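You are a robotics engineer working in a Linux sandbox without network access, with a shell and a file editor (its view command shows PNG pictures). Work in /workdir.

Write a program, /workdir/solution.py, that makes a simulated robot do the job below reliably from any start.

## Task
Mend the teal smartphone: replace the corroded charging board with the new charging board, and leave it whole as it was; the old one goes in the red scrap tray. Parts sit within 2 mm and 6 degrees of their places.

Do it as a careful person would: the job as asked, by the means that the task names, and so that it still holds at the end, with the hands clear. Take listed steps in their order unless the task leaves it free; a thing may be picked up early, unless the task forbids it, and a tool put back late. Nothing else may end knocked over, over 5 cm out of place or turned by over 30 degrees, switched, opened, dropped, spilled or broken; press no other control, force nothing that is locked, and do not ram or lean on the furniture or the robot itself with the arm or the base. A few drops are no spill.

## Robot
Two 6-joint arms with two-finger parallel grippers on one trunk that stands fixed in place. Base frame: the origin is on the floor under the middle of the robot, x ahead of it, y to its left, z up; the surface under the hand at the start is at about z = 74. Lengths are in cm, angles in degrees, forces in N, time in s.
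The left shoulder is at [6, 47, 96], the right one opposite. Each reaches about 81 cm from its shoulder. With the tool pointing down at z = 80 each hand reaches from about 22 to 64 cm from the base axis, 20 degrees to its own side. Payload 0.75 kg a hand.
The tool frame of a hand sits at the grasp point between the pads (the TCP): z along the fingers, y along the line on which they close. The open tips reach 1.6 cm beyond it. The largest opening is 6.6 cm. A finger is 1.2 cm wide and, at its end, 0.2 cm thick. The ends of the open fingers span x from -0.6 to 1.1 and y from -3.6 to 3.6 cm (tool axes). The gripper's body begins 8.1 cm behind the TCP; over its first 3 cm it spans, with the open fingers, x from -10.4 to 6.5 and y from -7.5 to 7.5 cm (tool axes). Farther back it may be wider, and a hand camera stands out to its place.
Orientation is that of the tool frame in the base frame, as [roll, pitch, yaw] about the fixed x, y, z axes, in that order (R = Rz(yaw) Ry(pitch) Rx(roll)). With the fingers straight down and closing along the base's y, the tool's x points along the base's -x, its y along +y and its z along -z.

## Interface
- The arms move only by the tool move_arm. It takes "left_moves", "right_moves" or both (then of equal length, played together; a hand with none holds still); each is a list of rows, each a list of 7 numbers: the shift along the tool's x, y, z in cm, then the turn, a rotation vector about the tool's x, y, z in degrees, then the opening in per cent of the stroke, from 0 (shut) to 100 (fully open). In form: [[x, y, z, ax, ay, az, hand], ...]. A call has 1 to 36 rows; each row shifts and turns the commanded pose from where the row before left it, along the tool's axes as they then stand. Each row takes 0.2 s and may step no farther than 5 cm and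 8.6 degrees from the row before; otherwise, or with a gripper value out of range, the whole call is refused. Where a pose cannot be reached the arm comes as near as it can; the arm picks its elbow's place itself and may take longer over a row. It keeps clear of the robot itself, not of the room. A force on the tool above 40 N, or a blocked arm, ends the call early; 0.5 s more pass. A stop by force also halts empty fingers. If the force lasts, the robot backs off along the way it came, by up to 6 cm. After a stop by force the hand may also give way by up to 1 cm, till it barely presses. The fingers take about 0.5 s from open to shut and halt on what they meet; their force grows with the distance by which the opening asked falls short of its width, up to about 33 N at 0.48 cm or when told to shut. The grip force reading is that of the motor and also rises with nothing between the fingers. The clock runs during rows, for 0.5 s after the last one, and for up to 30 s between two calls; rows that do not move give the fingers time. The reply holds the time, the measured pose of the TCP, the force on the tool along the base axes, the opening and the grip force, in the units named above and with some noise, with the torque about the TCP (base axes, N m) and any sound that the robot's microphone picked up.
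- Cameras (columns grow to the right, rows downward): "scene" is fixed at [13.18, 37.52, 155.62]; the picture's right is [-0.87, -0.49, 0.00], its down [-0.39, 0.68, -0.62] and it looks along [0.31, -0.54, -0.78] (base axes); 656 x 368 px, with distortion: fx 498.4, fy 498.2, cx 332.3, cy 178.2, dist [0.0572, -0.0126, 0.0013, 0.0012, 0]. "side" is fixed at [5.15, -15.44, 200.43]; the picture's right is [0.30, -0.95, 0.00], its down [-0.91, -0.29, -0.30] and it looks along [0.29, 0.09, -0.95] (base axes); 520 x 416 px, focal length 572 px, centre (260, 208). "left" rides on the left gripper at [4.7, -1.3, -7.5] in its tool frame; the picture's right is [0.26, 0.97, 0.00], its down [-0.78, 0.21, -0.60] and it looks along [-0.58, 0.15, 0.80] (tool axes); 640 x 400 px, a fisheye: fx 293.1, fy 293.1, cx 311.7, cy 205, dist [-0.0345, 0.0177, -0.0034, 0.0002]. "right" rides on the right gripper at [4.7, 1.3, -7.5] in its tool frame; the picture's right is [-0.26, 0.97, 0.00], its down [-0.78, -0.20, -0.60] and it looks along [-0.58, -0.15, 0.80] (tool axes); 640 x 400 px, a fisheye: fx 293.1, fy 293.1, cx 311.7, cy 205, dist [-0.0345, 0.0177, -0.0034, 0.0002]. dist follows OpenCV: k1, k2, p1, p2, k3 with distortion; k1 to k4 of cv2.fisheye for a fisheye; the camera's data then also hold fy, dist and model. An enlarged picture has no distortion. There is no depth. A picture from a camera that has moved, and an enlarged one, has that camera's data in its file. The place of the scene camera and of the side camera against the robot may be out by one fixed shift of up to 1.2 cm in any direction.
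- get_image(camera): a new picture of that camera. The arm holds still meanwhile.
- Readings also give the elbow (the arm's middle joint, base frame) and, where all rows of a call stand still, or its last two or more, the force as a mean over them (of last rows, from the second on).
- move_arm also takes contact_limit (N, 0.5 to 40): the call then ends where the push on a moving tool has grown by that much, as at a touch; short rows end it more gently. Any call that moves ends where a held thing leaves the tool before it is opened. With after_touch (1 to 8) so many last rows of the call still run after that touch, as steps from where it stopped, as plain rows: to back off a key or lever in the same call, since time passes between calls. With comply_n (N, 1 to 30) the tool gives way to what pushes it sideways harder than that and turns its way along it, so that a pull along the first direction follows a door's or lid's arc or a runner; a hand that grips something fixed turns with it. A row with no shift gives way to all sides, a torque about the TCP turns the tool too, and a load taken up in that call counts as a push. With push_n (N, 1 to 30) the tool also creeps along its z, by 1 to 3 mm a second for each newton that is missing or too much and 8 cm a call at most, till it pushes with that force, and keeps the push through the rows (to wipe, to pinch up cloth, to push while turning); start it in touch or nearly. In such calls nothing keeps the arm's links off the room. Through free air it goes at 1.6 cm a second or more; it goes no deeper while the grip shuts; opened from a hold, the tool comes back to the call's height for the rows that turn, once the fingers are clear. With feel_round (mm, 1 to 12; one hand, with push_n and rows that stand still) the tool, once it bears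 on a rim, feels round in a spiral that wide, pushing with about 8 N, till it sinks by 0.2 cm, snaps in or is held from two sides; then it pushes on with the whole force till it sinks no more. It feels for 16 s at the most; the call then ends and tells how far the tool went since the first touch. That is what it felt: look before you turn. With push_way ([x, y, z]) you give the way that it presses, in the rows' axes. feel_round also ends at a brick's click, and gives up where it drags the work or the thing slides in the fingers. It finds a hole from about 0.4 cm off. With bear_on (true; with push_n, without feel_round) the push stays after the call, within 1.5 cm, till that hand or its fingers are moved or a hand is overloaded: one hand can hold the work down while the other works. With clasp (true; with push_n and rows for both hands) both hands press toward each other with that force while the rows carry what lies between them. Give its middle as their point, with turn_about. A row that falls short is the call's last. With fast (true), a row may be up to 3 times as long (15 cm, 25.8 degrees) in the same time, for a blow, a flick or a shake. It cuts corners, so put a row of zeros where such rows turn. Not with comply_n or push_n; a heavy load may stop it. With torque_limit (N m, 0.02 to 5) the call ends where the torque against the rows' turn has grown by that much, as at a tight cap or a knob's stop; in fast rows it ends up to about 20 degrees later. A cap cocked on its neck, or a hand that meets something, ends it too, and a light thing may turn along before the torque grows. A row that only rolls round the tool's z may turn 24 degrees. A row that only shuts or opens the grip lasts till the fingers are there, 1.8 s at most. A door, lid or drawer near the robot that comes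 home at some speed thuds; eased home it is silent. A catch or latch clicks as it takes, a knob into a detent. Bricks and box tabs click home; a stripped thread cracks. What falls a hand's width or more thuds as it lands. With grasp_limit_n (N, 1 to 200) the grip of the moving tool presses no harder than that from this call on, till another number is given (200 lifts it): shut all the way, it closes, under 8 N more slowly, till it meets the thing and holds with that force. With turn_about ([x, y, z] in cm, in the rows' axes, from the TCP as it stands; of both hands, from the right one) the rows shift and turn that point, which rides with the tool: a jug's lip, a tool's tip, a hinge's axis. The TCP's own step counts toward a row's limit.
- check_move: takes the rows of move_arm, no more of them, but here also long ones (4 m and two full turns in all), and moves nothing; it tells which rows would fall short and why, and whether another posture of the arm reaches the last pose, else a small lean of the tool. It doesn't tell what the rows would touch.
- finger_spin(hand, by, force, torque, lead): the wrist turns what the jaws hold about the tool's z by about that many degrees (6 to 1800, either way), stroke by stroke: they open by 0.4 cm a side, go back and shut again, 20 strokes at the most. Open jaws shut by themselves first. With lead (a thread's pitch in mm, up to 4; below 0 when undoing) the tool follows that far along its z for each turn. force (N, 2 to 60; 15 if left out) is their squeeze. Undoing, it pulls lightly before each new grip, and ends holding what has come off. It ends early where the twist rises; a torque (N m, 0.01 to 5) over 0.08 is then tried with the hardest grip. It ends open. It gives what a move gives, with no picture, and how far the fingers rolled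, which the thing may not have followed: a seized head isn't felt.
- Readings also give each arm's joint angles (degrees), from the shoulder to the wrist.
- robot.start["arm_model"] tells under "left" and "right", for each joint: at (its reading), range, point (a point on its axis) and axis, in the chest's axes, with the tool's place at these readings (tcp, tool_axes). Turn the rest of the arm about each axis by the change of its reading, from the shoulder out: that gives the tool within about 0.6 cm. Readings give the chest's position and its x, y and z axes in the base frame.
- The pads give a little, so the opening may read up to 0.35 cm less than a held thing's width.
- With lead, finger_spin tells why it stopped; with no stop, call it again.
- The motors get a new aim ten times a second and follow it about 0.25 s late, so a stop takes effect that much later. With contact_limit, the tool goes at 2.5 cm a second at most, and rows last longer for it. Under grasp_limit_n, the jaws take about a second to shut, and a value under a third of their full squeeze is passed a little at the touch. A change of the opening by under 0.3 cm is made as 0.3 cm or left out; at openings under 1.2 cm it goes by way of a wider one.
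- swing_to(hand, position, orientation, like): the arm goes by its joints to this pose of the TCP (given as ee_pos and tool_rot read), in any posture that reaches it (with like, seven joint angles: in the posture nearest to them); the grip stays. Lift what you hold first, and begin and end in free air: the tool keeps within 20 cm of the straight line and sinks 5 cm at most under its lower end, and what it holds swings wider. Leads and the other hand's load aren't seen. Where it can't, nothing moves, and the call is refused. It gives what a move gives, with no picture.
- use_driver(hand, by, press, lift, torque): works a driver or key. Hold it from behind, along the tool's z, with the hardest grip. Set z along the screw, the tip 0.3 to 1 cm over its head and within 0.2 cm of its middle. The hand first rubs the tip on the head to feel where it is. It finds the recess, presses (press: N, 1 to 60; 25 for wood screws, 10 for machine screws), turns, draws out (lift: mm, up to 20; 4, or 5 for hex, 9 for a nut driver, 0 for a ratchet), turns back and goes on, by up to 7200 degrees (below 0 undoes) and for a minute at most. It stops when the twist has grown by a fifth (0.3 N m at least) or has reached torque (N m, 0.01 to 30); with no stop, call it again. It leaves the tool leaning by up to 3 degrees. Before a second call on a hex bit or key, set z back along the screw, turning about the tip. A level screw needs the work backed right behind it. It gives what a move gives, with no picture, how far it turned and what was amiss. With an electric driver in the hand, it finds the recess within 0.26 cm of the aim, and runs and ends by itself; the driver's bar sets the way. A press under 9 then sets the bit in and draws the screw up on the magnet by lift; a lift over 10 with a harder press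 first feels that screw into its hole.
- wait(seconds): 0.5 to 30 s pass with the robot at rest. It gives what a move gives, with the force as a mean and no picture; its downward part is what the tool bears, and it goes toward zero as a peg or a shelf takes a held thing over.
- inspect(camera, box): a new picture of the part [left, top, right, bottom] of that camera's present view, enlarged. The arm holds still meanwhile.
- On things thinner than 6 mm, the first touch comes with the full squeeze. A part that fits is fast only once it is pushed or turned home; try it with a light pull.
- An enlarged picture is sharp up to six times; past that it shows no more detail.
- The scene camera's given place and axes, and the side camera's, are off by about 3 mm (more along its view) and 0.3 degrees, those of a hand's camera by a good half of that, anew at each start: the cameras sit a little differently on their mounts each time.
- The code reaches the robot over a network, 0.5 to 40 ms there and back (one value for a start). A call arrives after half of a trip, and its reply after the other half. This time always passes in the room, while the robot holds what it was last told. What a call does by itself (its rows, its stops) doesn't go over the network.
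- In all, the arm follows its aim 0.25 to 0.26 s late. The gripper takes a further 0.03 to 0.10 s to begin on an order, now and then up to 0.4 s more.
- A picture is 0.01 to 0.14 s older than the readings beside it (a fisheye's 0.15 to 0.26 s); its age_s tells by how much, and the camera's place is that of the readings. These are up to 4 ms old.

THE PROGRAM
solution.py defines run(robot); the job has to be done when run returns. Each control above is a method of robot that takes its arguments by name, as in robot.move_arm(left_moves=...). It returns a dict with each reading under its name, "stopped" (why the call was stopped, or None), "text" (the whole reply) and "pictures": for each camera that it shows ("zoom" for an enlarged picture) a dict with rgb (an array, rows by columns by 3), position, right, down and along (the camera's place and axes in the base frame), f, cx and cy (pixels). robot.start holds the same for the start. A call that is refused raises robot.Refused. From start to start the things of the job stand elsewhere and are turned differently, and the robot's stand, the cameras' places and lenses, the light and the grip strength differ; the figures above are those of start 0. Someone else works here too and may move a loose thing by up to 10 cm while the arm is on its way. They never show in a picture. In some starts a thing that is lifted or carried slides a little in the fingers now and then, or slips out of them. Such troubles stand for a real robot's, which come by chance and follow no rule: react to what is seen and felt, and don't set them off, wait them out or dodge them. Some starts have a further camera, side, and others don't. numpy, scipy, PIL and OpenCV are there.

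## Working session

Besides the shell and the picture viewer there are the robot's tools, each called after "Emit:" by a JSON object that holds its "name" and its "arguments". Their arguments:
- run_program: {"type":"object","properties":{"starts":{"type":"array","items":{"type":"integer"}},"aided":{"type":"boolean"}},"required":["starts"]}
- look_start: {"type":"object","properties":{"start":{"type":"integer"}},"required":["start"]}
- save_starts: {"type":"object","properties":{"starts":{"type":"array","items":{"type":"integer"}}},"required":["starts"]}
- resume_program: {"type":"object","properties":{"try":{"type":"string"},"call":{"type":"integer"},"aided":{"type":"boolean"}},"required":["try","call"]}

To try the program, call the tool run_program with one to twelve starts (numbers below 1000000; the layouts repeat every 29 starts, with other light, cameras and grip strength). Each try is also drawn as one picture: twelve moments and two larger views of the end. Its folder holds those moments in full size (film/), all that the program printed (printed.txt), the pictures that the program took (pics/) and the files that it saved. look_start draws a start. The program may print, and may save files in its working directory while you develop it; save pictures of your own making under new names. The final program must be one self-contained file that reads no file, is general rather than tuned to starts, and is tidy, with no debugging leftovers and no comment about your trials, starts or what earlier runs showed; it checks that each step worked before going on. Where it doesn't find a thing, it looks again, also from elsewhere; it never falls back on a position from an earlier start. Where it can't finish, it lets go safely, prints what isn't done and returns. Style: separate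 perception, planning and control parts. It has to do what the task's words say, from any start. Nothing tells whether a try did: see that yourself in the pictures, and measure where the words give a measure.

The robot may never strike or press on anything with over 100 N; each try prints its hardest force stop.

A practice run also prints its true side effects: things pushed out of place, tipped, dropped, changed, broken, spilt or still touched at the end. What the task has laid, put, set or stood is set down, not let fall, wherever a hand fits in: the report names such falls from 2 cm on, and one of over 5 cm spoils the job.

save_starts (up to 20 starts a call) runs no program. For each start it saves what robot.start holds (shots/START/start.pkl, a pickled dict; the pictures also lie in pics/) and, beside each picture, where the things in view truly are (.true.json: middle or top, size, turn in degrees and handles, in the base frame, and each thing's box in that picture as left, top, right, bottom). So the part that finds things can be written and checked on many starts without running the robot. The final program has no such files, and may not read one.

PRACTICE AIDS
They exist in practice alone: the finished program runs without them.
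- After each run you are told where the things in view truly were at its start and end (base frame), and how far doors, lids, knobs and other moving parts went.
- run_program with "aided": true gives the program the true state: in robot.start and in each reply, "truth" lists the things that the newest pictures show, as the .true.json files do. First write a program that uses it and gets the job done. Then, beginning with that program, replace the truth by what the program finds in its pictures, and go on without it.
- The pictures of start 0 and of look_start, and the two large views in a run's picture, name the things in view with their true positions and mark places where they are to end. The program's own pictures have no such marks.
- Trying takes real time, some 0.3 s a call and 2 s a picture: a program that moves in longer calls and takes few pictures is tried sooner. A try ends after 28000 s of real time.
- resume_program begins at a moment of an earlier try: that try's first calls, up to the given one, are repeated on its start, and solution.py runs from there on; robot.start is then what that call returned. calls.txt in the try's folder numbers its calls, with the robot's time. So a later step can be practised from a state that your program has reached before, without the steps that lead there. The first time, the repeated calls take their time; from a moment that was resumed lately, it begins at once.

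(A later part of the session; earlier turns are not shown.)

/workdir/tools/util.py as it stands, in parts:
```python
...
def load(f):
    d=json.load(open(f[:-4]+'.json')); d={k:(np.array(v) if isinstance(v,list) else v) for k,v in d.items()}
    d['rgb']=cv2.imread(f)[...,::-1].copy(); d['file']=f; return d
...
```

View /workdir/view/a.png

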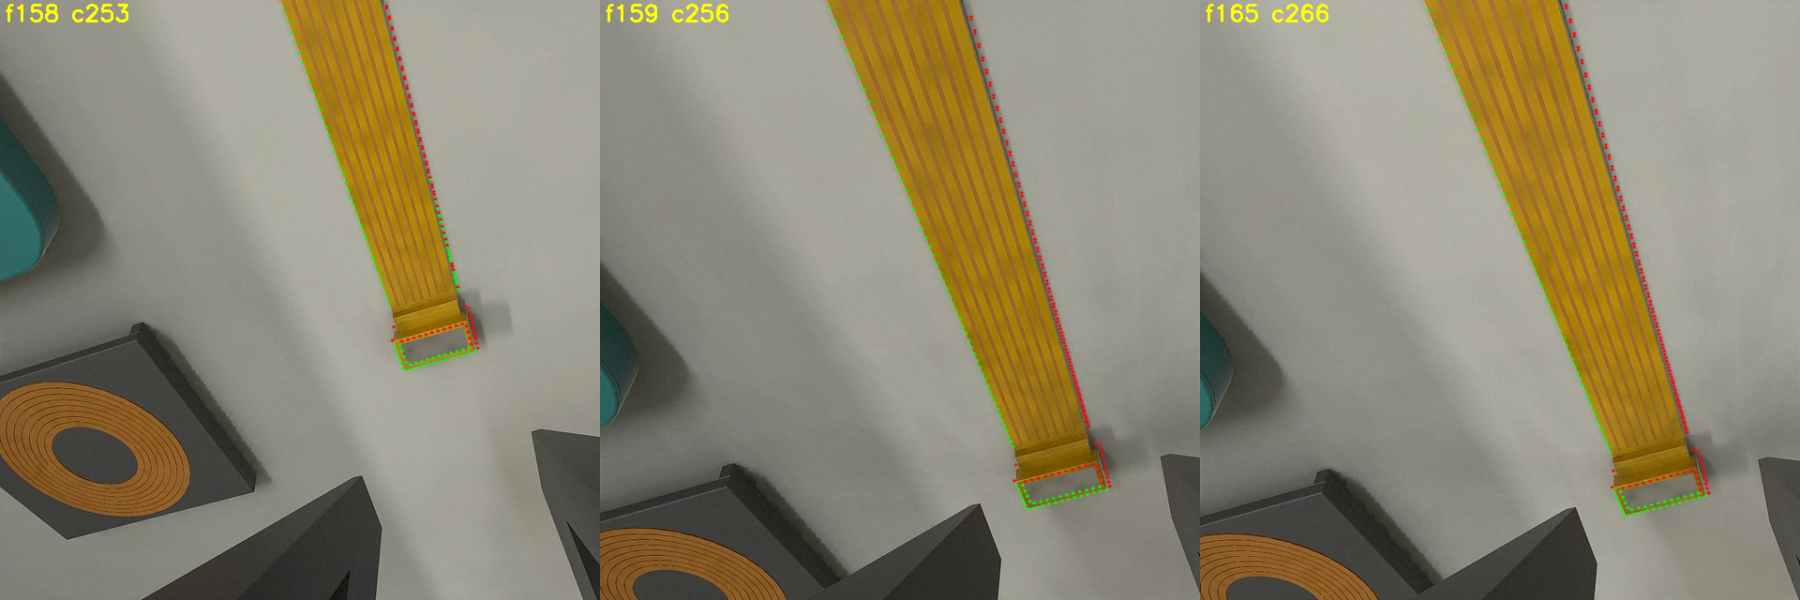

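```bash
cd /workdir; for s in 0 7 11 13; do echo "## $s"; grep -h "TROUBLE\|!!\|check \|eased\|set \|press\|bear\|  T " runs/028_start$s/out.txt | grep -v "heard: pop\|spot check" | awk '/  T /{if($0!~/t[1-9]/)next} {print}' | sed 's/  */ /g;s/\[ /[/g;s/ \]/]/g;s/| [lr] tip[^F]*//;s/gap.*off//' | cut -c1-110 | awk '/eased/{if($3<0.08 && $3>-0.08) next} /set /{x=$0; sub(/ F.*/,"",x); print x; next} {print}'; done | head -150
```

```text
## 0
29 set back cover -0.15
54 set charging coil -0.32
80 set connector guard 0.04
102 set loudspeaker -0.13
128 set battery 0.08
154 set link cable -0.46
175 set corroded board 0.01
207 set new board 0.03
243 check new board True [0.05 0. 0.03] 0.05 0.04
246 TROUBLE the link cable is not where it was
256 TROUBLE the link cable is not where it was
266 TROUBLE the link cable is not where it was
## 7
31 set back cover -0.22
62 set charging coil -0.02
84 set connector guard 0.06
 T battery -0.9,-0.3,0.8 y-8 t4 z0.4 | guard -13.7,7.9,-1.2 y90 t0 z-1.4
110 set loudspeaker -0.02
133 set battery -0.11
159 set link cable 0.1
182 set corroded board 0.02
207 eased 0.32 [-0.48 -0.64 -0.29] F [-3. 8. -6.]  [-1.9 0.6]
215 TROUBLE the fingers did not close on the corroded board
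238 set corroded board -0.08
265 set new board 0.19
300 check new board True [-0.03 -0.02 0.03] 0.05 0.04
339 check link cable True [0.06 -0.01 0.] 0.08 0.0
348 !! ['heard: snap'] None
349 press 0 [-0.16 -0.14 0.04] F [-14. -15. 13.]  [1.4 0.4]
349 pressed [-0.16 -0.14 0.04]
352 check link cable True [-0.02 -0. 0.] 0.04 0.01
386 check battery True [-0. 0.01 0.03] 0.02 0.06
415 check loudspeaker True [-0.13 -0.02 -0.] 0.13 0.0
 T spk -5.2,1.5,0.9 y0 t7 z0.4
427 eased 0.1 [0.13 -0.27 -0.02] F [1. -0. -5.]  [-1.9 0.5]
445 check connector guard True [-0.06 -0.02 0.] 0.07 0.0
452 press 0 [-0.1 -0.02 0.07] F [-6. -6. 12.]  [1.4 0.4]
453 !! ['heard: snap'] None
453 bear 1.5 F [3. 4. 17.]  [1.7 1.1]
453 pressed [-0.08 -0.06 -0.03]
456 check connector guard True [-0.01 0. -0.] 0.02 0.0
484 check charging coil True [0.04 -0.01 0.01] 0.04 0.02
502 eased 0.11 [0.21 0.01 0.06] F [8. 11. -8.]  [-1.1 0.]
508 TROUBLE the holder is not to be seen
524 check back cover True [-0.05 0.02 0.1] 0.07 0.12
533 press 0 [-0.12 -0.12 0.12] F [-20. -22. 9.]  [0.9 0.8]
534 bear 1.5 F [-16. -17. 15.]  [1.5 1.1]
535 bear 2.1 F [4. 3. 20.]  [2.1 1.4]
536 !! ['heard: snap'] None
536 bear 2.7 F [2. -0. 22.]  [2.7 1.3]
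536 pressed [-0.12 -0.19 -0.01]
539 check back cover True [-0.02 0.01 -0.02] 0.02 0.01
## 11
26 set back cover -0.02
53 set charging coil 0.06
76 set connector guard 0.03
98 set loudspeaker 0.06
127 set battery -0.26
155 set link cable -0.07
179 set corroded board 0.05
211 set corroded board -0.0
236 set new board 0.11
261 TROUBLE the holder is not to be seen
280 check new board True [0.08 -0.02 -0.01] 0.09 -0.0
310 check link cable True [0.06 0.01 0.] 0.07 0.0
316 press 10 [0.02 0.02 0.14] F [-8. -9. 8.]  [0.9 0.4]
317 !! ['heard: snap'] None
317 bear 1.5 F [-13. -14. 13.]  [1.7 0.7]
317 pressed [0.06 0.01 0.03]
320 check link cable True [-0.05 -0. 0.] 0.05 0.01
358 check battery True [0.01 0.02 0.01] 0.04 0.05
388 check loudspeaker True [-0.01 0.03 0.] 0.04 0.0
418 check connector guard True [0.05 -0.09 0.] 0.1 0.0
426 press 0 [0.01 0.06 0.08] F [-0. -1. 8.]  [0.9 0.6]
427 !! ['heard: snap'] None
427 bear 1.5 F [-2. 0. 13.]  [1.6 0.8]
427 pressed [-0.01 0.1 -0.06]
430 check connector guard True [0.03 -0.01 -0.] 0.04 0.0
459 check charging coil True [0.07 0.06 0.03] 0.1 0.05
475 TROUBLE the holder is not to be seen
478 TROUBLE the holder is not to be seen
481 TROUBLE the holder is not to be seen
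 T cover 0.1,0.1,2.8 y0 t1 z2.2
489 set back cover -0.04
## 13
33 set back cover 0.05
56 set charging coil 0.11
84 set connector guard -0.0
111 set loudspeaker -0.04
136 set battery 0.05
157 TROUBLE there is no room on the bench for the link cable
158 TROUBLE there is no room on the bench for the link cable
159 TROUBLE there is no room on the bench for the link cable
 T cable -0.9,-0.7,2.6 y-1 t1 z2.3
167 set link cable -0.16
```

```bash
cd /workdir; python3 - <<'E'
import pickle,numpy as np,glob,collections
np.set_printoptions(precision=2,suppress=True,linewidth=200)
S=collections.defaultdict(list)
for f in glob.glob('runs/028_*/dev.pkl'):
    D=pickle.load(open(f,'rb'))
    for x in D['fits']:
        n=x['movers'][0][0]
        if x['call']>9 and x['reach']<=1.0 and n not in(-1,1):
            z=x['movers'][0][1][2,3];over=np.abs(x['movers'][0][1][:2,3]).max()<1.5
            S[(n+('+' if len(x['movers'])>1 else ''),'bench' if not over else 'home' if z<0.1 else 'held')].append(x['support'])
for k in sorted(S): print(k,len(S[k]),np.percentile(S[k],[0,10,50,90]))
E
python3 tools/pv.py 028_start20 249 253 f163 322
```

```text
('BATTERY', 'bench') 14 [0.9  0.91 0.96 0.96]
('BATTERY', 'held') 12 [0.87 0.89 0.93 0.97]
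('BATTERY', 'home') 25 [0.3  0.52 0.89 0.94]
('CABLE', 'bench') 27 [0.4  0.44 0.77 0.94]
('CABLE', 'held') 10 [0.82 0.85 0.98 1.  ]
('CABLE', 'home') 6 [0.86 0.89 0.93 0.98]
('COIL', 'bench') 16 [0.79 0.84 0.86 0.86]
('COIL', 'held') 9 [0.77 0.77 0.79 0.82]
('COIL', 'home') 23 [0.91 0.98 0.99 1.  ]
('COVER', 'bench') 19 [0.69 0.75 0.9  1.  ]
('COVER', 'held') 3 [0.89 0.9  0.9  0.97]
('COVER', 'home') 2 [0.9  0.9  0.92 0.93]
('FRAME', 'home') 23 [0.84 0.89 0.92 0.98]
('FRAME+', 'home') 218 [0.   0.62 0.82 0.92]
('GUARD', 'bench') 15 [1. 1. 1. 1.]
('GUARD', 'held') 9 [0.87 0.87 0.99 0.99]
('GUARD', 'home') 6 [0.99 0.99 1.   1.  ]
('HOLDER', 'home') 241 [0.4  0.52 0.81 0.9 ]
('HOLDER+', 'home') 253 [0.44 0.64 0.79 0.92]
('NEW_BOARD', 'bench') 27 [0.6  0.74 0.81 0.89]
('NEW_BOARD', 'held') 16 [0.7  0.7  0.79 0.84]
('NEW_BOARD', 'home') 4 [0.55 0.62 0.84 0.89]
('OLD_BOARD', 'bench') 17 [0.09 0.48 0.82 0.84]
('OLD_BOARD', 'home') 12 [0.75 0.8  0.87 0.91]
('SPEAKER', 'bench') 15 [0.69 0.75 0.98 1.  ]
('SPEAKER', 'held') 11 [0.55 0.56 0.95 1.  ]
('SPEAKER', 'home') 23 [0.59 0.65 0.82 1.  ]
```

View /workdir/view/a.png

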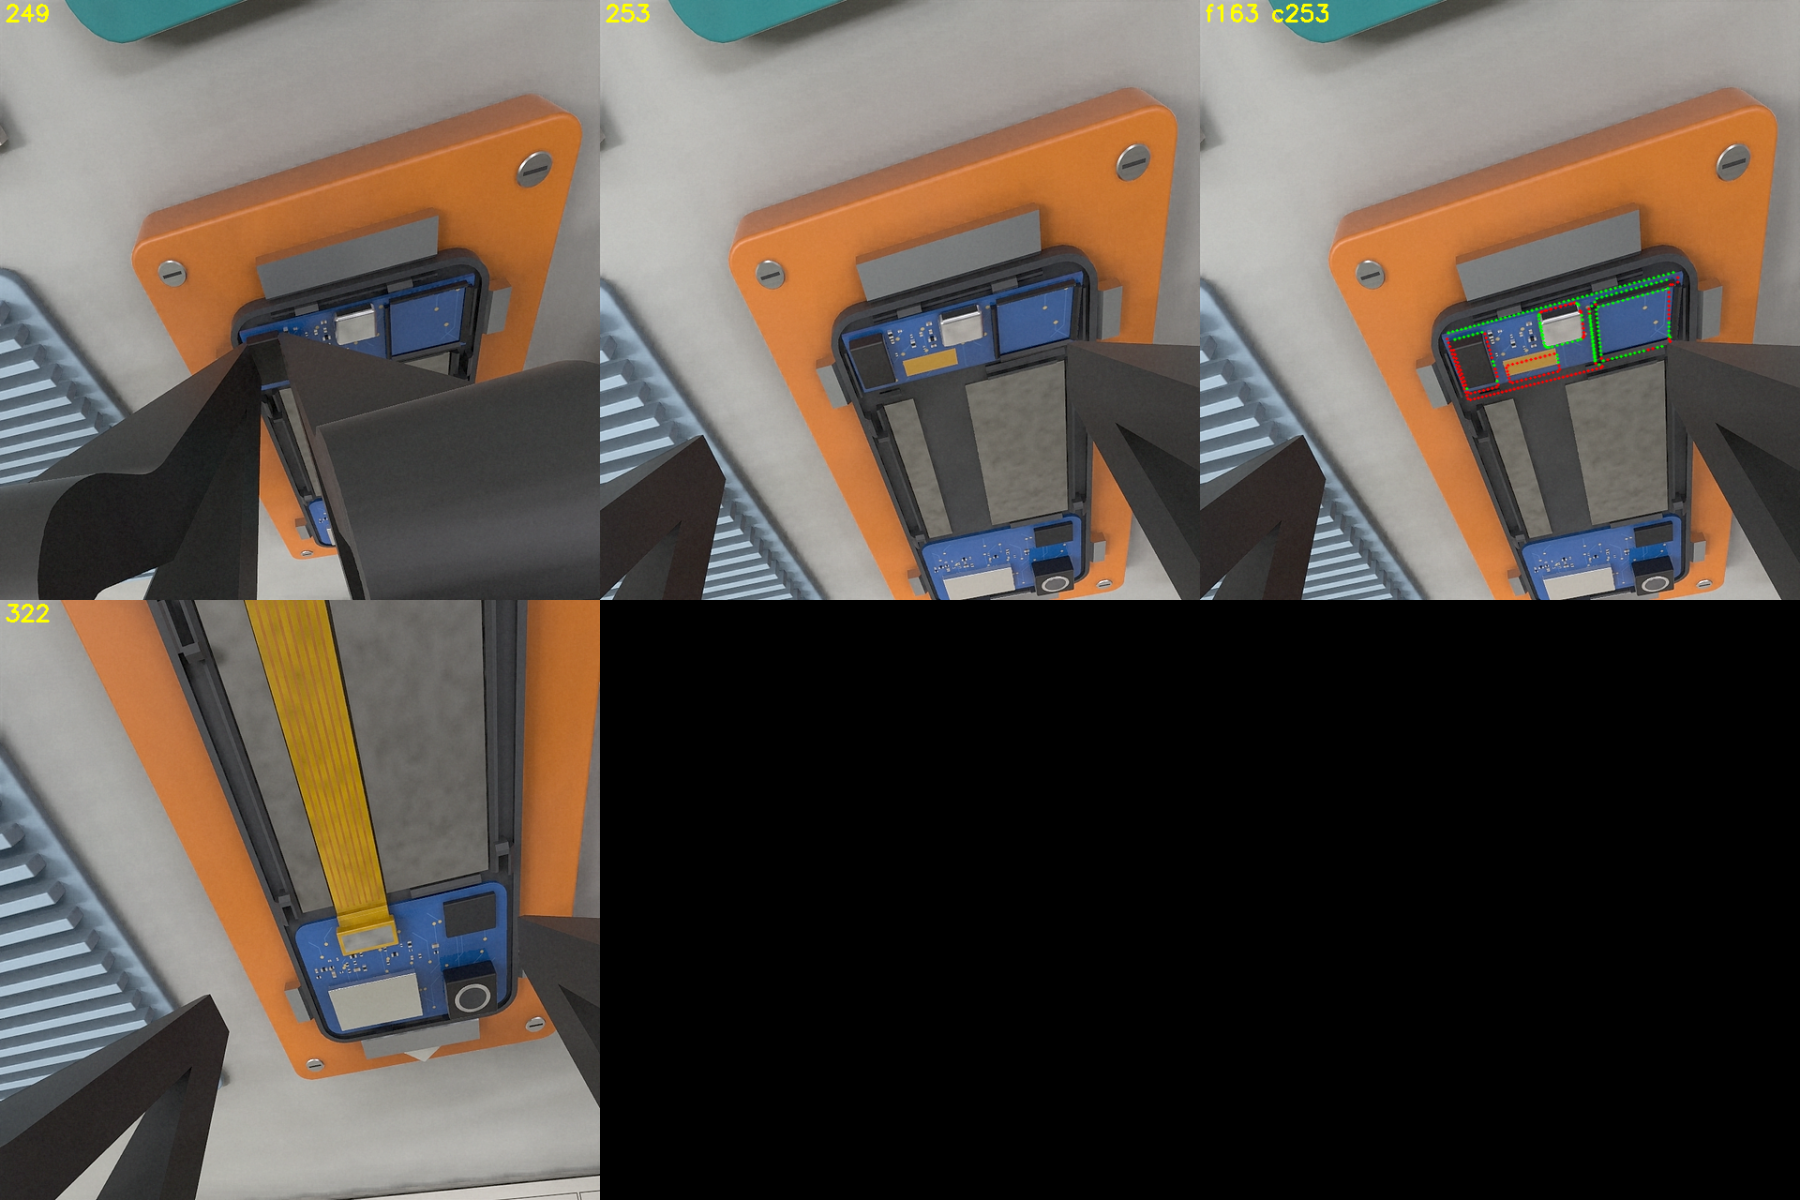

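```bash
cd /workdir && wc -l src/*.py tools/* && cat src/a_base.py src/b_solid.py src/c_models.py
```

```text
    68 src/a_base.py
    91 src/b_solid.py
    60 src/c_models.py
   356 src/d_vision.py
    61 src/f_kin.py
    89 src/g_arm.py
   149 src/h_hand.py
   154 src/i_bench.py
   146 src/j_plan.py
   293 src/k_handling.py
   176 src/l_repair.py
    88 tools/dev.py
    83 tools/dv.py
    88 tools/ex.py
     3 tools/lg.sh
    31 tools/lib0.py
    80 tools/lib1.py
     2 tools/mk.sh
    15 tools/mont.py
    18 tools/ov.py
    24 tools/plot.py
    25 tools/pv.py
     4 tools/sub.py
    27 tools/util.py
  2131 total
"""Mend the teal smartphone: swap its corroded charging board for the new one.

The file has four parts: shapes (what things look like), perception (where they are),
control (moving the soft arms) and planning (the steps of the repair and their checks).
Lengths are in cm and angles in degrees.  Poses are 4 x 4 matrices.
"""
import itertools

import cv2
import numpy as np
from scipy.ndimage import maximum_filter1d
from scipy.spatial import ConvexHull, Delaunay
from scipy.spatial.transform import Rotation


class Trouble(Exception):
    """A step could not be done."""


def turn(vector):
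    return Rotation.from_rotvec(vector, degrees=True).as_matrix()


def turn_of(matrix):
    return Rotation.from_matrix(matrix).as_rotvec(degrees=True)


def pose(position=(0, 0, 0), rotation=None, yaw=0.0):
    result = np.eye(4)
    result[:3, :3] = turn([0, 0, yaw]) if rotation is None else rotation
    result[:3, 3] = position
    return result


def inverse(p):
    return pose(-p[:3, :3].T @ p[:3, 3], p[:3, :3].T)


def apply(p, points):
    return np.asarray(points, float) @ p[:3, :3].T + p[:3, 3]


def nudge(step):
    """The pose for a small step: three shifts, then a rotation vector."""
    return pose(step[:3], turn(step[3:]))


def rigid(p):
    """The same pose, rid of the rounding errors that would grow from one correction to the next."""
    return nudge(step_of(p))


def step_of(p):
    return np.r_[p[:3, 3], turn_of(p[:3, :3])]


def yaw_of(p):
    return float(np.degrees(np.arctan2(p[1, 0], p[0, 0])))


def tilt_of(p):
    return float(np.degrees(np.arccos(np.clip(p[2, 2], -1, 1))))


def wrap(angle, period=360.0):
    return (angle + period / 2) % period - period / 2


# ----------------------------------------------------------------------------- shapes

class Solid:
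    """A convex solid of one colour, with the edges by which it can be found."""

    def __init__(self, corners, colour, edges=(), side=None):
        planes = ConvexHull(corners).equations
        self.planes = planes[np.unique(planes.round(5), axis=0, return_index=True)[1]]
        self.corners = np.asarray(corners, float)
        self.colour = np.array(colour, float)
        self.side = 0.7 * self.colour if side is None else np.array(side, float)
        self.edges = list(edges)


def prism(outline, z0, z1, colour, side=None, sharp=True):
    low = np.c_[outline, np.full(len(outline), z0)]
    top = np.c_[outline, np.full(len(outline), z1)]
    rings = [top, low] if z1 - z0 > 0.08 else [top]
    edges = [(ring[i - 1], ring[i]) for ring in rings for i in range(len(ring))]
    return Solid(np.r_[low, top], colour, edges if sharp else (), side)


def rounded(x0, x1, y0, y1, radius):
    corners = np.array([(x1, y1), (x0, y1), (x0, y0), (x1, y0)], float)
    if not radius:
        return corners
    signs = np.array([(1, 1), (-1, 1), (-1, -1), (1, -1)])
    return np.array([c - radius * s + radius * np.array([np.cos(a), np.sin(a)])
                     for k, (c, s) in enumerate(zip(corners, signs))
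                     for a in np.radians(90 * k + np.arange(0, 91, 22.5))])


def box(x0, x1, y0, y1, z0, z1, colour, radius=0.0, **options):
    return prism(rounded(x0, x1, y0, y1, radius), z0, z1, colour, **options)


def wall(length, width, radius, thickness, z0, z1, colour, **options):
    """A closed wall with rounded corners about the origin, as a list of solids."""
    outer, inner = (rounded(d - length / 2, length / 2 - d, d - width / 2, width / 2 - d, radius - d)
                    for d in (0, thickness))
    pieces = [prism(np.array([outer[i - 1], outer[i], inner[i], inner[i - 1]]), z0, z1, colour, **options)
              for i in range(len(outer))]
    for piece in pieces:
        piece.edges = piece.edges[1::2]
    return pieces


def disc(x, y, radius, z0, z1, colour, **options):
    angles = np.radians(np.arange(0, 360, 18))
    return prism(np.c_[x + radius * np.cos(angles), y + radius * np.sin(angles)], z0, z1, colour, **options)


class Body:
    """A rigid thing made of solids."""

    def __init__(self, solids, spacing=0.1):
        self.solids = solids
        self.corners = np.concatenate([s.corners for s in solids])
        self.low, self.high = self.corners.min(0), self.corners.max(0)
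        self.middle = (self.low + self.high) / 2
        self.middles = np.array([(s.corners.min(0) + s.corners.max(0)) / 2 for s in solids])
        self.radii = np.array([np.linalg.norm(s.corners - m, axis=1).max() for s, m in zip(solids, self.middles)])
        points, tangents = [np.zeros((0, 3))], [np.zeros((0, 3))]
        for solid in solids:
            for a, b in solid.edges:
                length = np.linalg.norm(b - a)
                count = max(1, int(length / spacing))
                points.append(a + np.outer((np.arange(count) + 0.5) / count, b - a))
                tangents.append(np.tile((b - a) / length, (count, 1)))
        self.points, self.tangents = np.concatenate(points), np.concatenate(tangents)

    def cast(self, origin, rays):
        """How far each unit ray goes till it meets the body, and the colour there."""
        depth, colour = np.full(len(rays), np.inf), np.zeros((len(rays), 3))
        offsets = self.middles - origin
        near = (offsets ** 2).sum(1)[:, None] - (offsets @ rays.T) ** 2 < self.radii[:, None] ** 2
        for solid, candidates in zip(self.solids, near):
            index = np.flatnonzero(candidates)
            if not len(index):
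                continue
            rate = rays[index] @ solid.planes[:, :3].T
            reach = -(solid.planes[:, :3] @ origin + solid.planes[:, 3]) / np.where(rate == 0, 1e-12, rate)
            entries = np.where(rate < 0, reach, -np.inf)
            enter, leave = entries.max(1), np.where(rate >= 0, reach, np.inf).min(1)
            hit = (enter < leave) & (enter > 0) & (enter < depth[index])
            on_top = solid.planes[entries[hit].argmax(1), 2] > 0.5
            depth[index[hit]] = enter[hit]
            colour[index[hit]] = np.where(on_top[:, None], solid.colour, solid.side)
        return depth, colour


BENCH = -1.4
BENCH_GREY = np.array([140.0, 138.0, 135.0])
ORANGE, TEAL, STEEL, BLACK = (175, 82, 28), (35, 100, 100), (150, 150, 150), (25, 25, 25)
DARK, SLATE, BLUE, AMBER, COPPER = (40, 40, 43), (52, 52, 54), (20, 50, 115), (130, 90, 10), (135, 75, 22)
PAD_GREY, STOP_GREY, WHITE, FINGER_GREY = (88, 84, 78), (95, 95, 97), (180, 175, 170), (35, 33, 32)
GOLD, PAD_BLUE, RED = (130, 90, 25), (116, 133, 150), (125, 22, 22)

HOLDER = Body(
    [box(-8.2, 8.2, -4.39, 4.39, -1.4, 0, ORANGE, radius=0.58)]
    + [disc(x, y, 0.29, 0, 0.1, (120, 118, 115)) for x in (-7.42, 7.42) for y in (-3.61, 3.61)]
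    + [box(x - 0.6, x + 0.6, y - 0.2, y + 0.2, 0, 0.44, STOP_GREY, side=(45, 45, 45))
       for x in (-4.6, 4.6) for y in (-3.24, 3.24)]
    + [box(x - 0.4, x + 0.4, -1.8, 1.8, 0, 0.44, STOP_GREY, side=(45, 45, 45)) for x in (-6.85, 6.85)])
COVER = Body([box(-6.3, 6.3, -2.9, 2.9, 0.46, 1.38, TEAL, radius=0.78, side=(50, 75, 75)),
              disc(4.97, 1.55, 0.7, 1.38, 1.42, BLACK), box(4.67, 5.29, 0.09, 0.5, 1.38, 1.39, WHITE)])
FRAME = Body([box(-6.2, 6.2, -2.8, 2.8, 0, 0.3, (30, 30, 32), radius=0.68, sharp=False)]
             + wall(12.6, 5.8, 0.78, 0.15, 0, 0.5, DARK, side=BLACK)
             + [box(2.25, 5.92, -2.6, 2.6, 0.3, 0.47, BLUE, radius=0.4), box(4.1, 5.61, -2.2, 0.2, 0.47, 0.7, STEEL),
                box(2.4, 3.3, 1.1, 2.3, 0.47, 0.65, BLACK), box(4.3, 5.6, 0.91, 2.19, 0.47, 1.13, BLACK),
                disc(4.97, 1.55, 0.47, 1.13, 1.14, STEEL), disc(4.97, 1.55, 0.36, 1.13, 1.145, BLACK),
                box(-3.7, 1.9, -0.15, 2.2, 0.3, 0.4, PAD_GREY), box(-3.7, 1.9, -2.2, -1.45, 0.3, 0.4, PAD_GREY)])
COIL = Body([box(-2.8, 1.2, -2.5, 2.5, 0.6, 1.15, SLATE), disc(-0.8, 0, 1.845, 1.15, 1.16, COPPER),
             disc(-0.8, 0, 0.8, 1.15, 1.165, SLATE)])
BATTERY = Body([box(-3.7, 1.9, -2.2, 2.2, 0.4, 0.9, WHITE), box(1.45, 1.86, -2.16, 2.16, 0.9, 0.91, BLACK)])
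GUARD = Body([box(-5.85, -4.15, -1.55, 0.45, 0.8, 1.2, STEEL)]
             + [disc(-5, y, 0.12, 1.2, 1.205, BLACK) for y in (-1.25, 0.15)])
SPEAKER = Body([box(-5.7, -4.3, 0.8, 2.3, 0.45, 1.14, BLACK), box(-5.45, -4.55, 1.05, 2.05, 1.14, 1.15, (120, 120, 120))])
CABLE = Body([box(-4.0, 2.1, -1.4, -0.2, 0.3, 0.38, AMBER)]
             + [solid for x in (-4.55, 2.65) for solid in (box(x - 0.35, x + 0.35, -1.5, -0.1, 0.5, 0.8, AMBER),
                                                           box(x - 0.24, x + 0.24, -1.4, -0.2, 0.78, 0.81, STOP_GREY))]
             + [box(x - 0.15, x + 0.15, -1.4, -0.2, 0.45, 0.55, AMBER, sharp=False) for x in (-4.05, 2.15)])
PAD = Body([box(-7.2, -2.8, -3.8, 3.8, -0.8, -0.6, PAD_BLUE, radius=0.4), box(-6.0, -4.0, -1.75, 1.75, -0.6, 0.3, PAD_BLUE)])
TRAY = Body([box(-6.0, 6.0, -4.25, 4.25, -1.4, -1.0, RED, radius=0.7, sharp=False)]
            + wall(12.5, 9.0, 0.9, 0.3, -1.4, 0.8, RED, side=RED))


def board(colour, shell):
    socket = [(-5.865, -5.725, 0.775, 2.325), (-4.275, -4.135, 0.775, 2.325),
              (-5.725, -4.275, 0.635, 0.775), (-5.725, -4.275, 2.325, 2.465)]
    return Body([box(-5.9, -4.1, -2.5, 2.5, 0.3, 0.45, colour), box(-5.79, -4.52, -2.39, -1.66, 0.45, 0.78, BLACK),
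                 box(-5.9, -5.18, -0.44, 0.44, 0.45, 0.74, shell, radius=0.1), box(-4.8, -4.3, -1.4, -0.2, 0.44, 0.46, GOLD)]
                + [box(*piece, 0.45, 0.55, BLACK) for piece in socket])


def finger(sign):
    """One finger in the tool frame, with the gripping edge of its tip at y = 0."""
    blade = np.array([(0.89, 0, 1.6), (0.89, 0.18, 1.6), (-0.1, 0, 1.57), (-0.1, 0.18, 1.57),
                      (1.88, 0.53, -3.4), (1.88, 2.41, -3.4), (-1.88, 0.5, -3.4), (-1.88, 2.41, -3.4)]) * [1, sign, 1]
    edges = [(blade[a], blade[b]) for a, b in ((0, 1), (0, 2), (1, 5), (2, 6), (0, 4))]
    profile = [(1.9 + 1.1 * np.cos(a), -5.3 + 1.1 * np.sin(a)) for a in np.radians(range(0, 360, 30))]
    profile += [(1.9, -3.4), (-1.9, -3.4), (-2.6, -5.5), (-2.6, -8.0), (2.6, -8.0)]
    knuckle = np.array([(x, sign * y, z) for x, z in profile for y in (0.55, 3.0)])
    return Body([Solid(blade, FINGER_GREY, edges, FINGER_GREY), Solid(knuckle, FINGER_GREY, (), FINGER_GREY)], 0.04)


PHONE_IN_HOLDER = Body(HOLDER.solids + FRAME.solids[:21] + COVER.solids)
OLD_BOARD, NEW_BOARD = board((50, 58, 30), (110, 85, 65)), board(BLUE, STEEL)
FINGERS = {sign: finger(sign) for sign in (-1, 1)}
```

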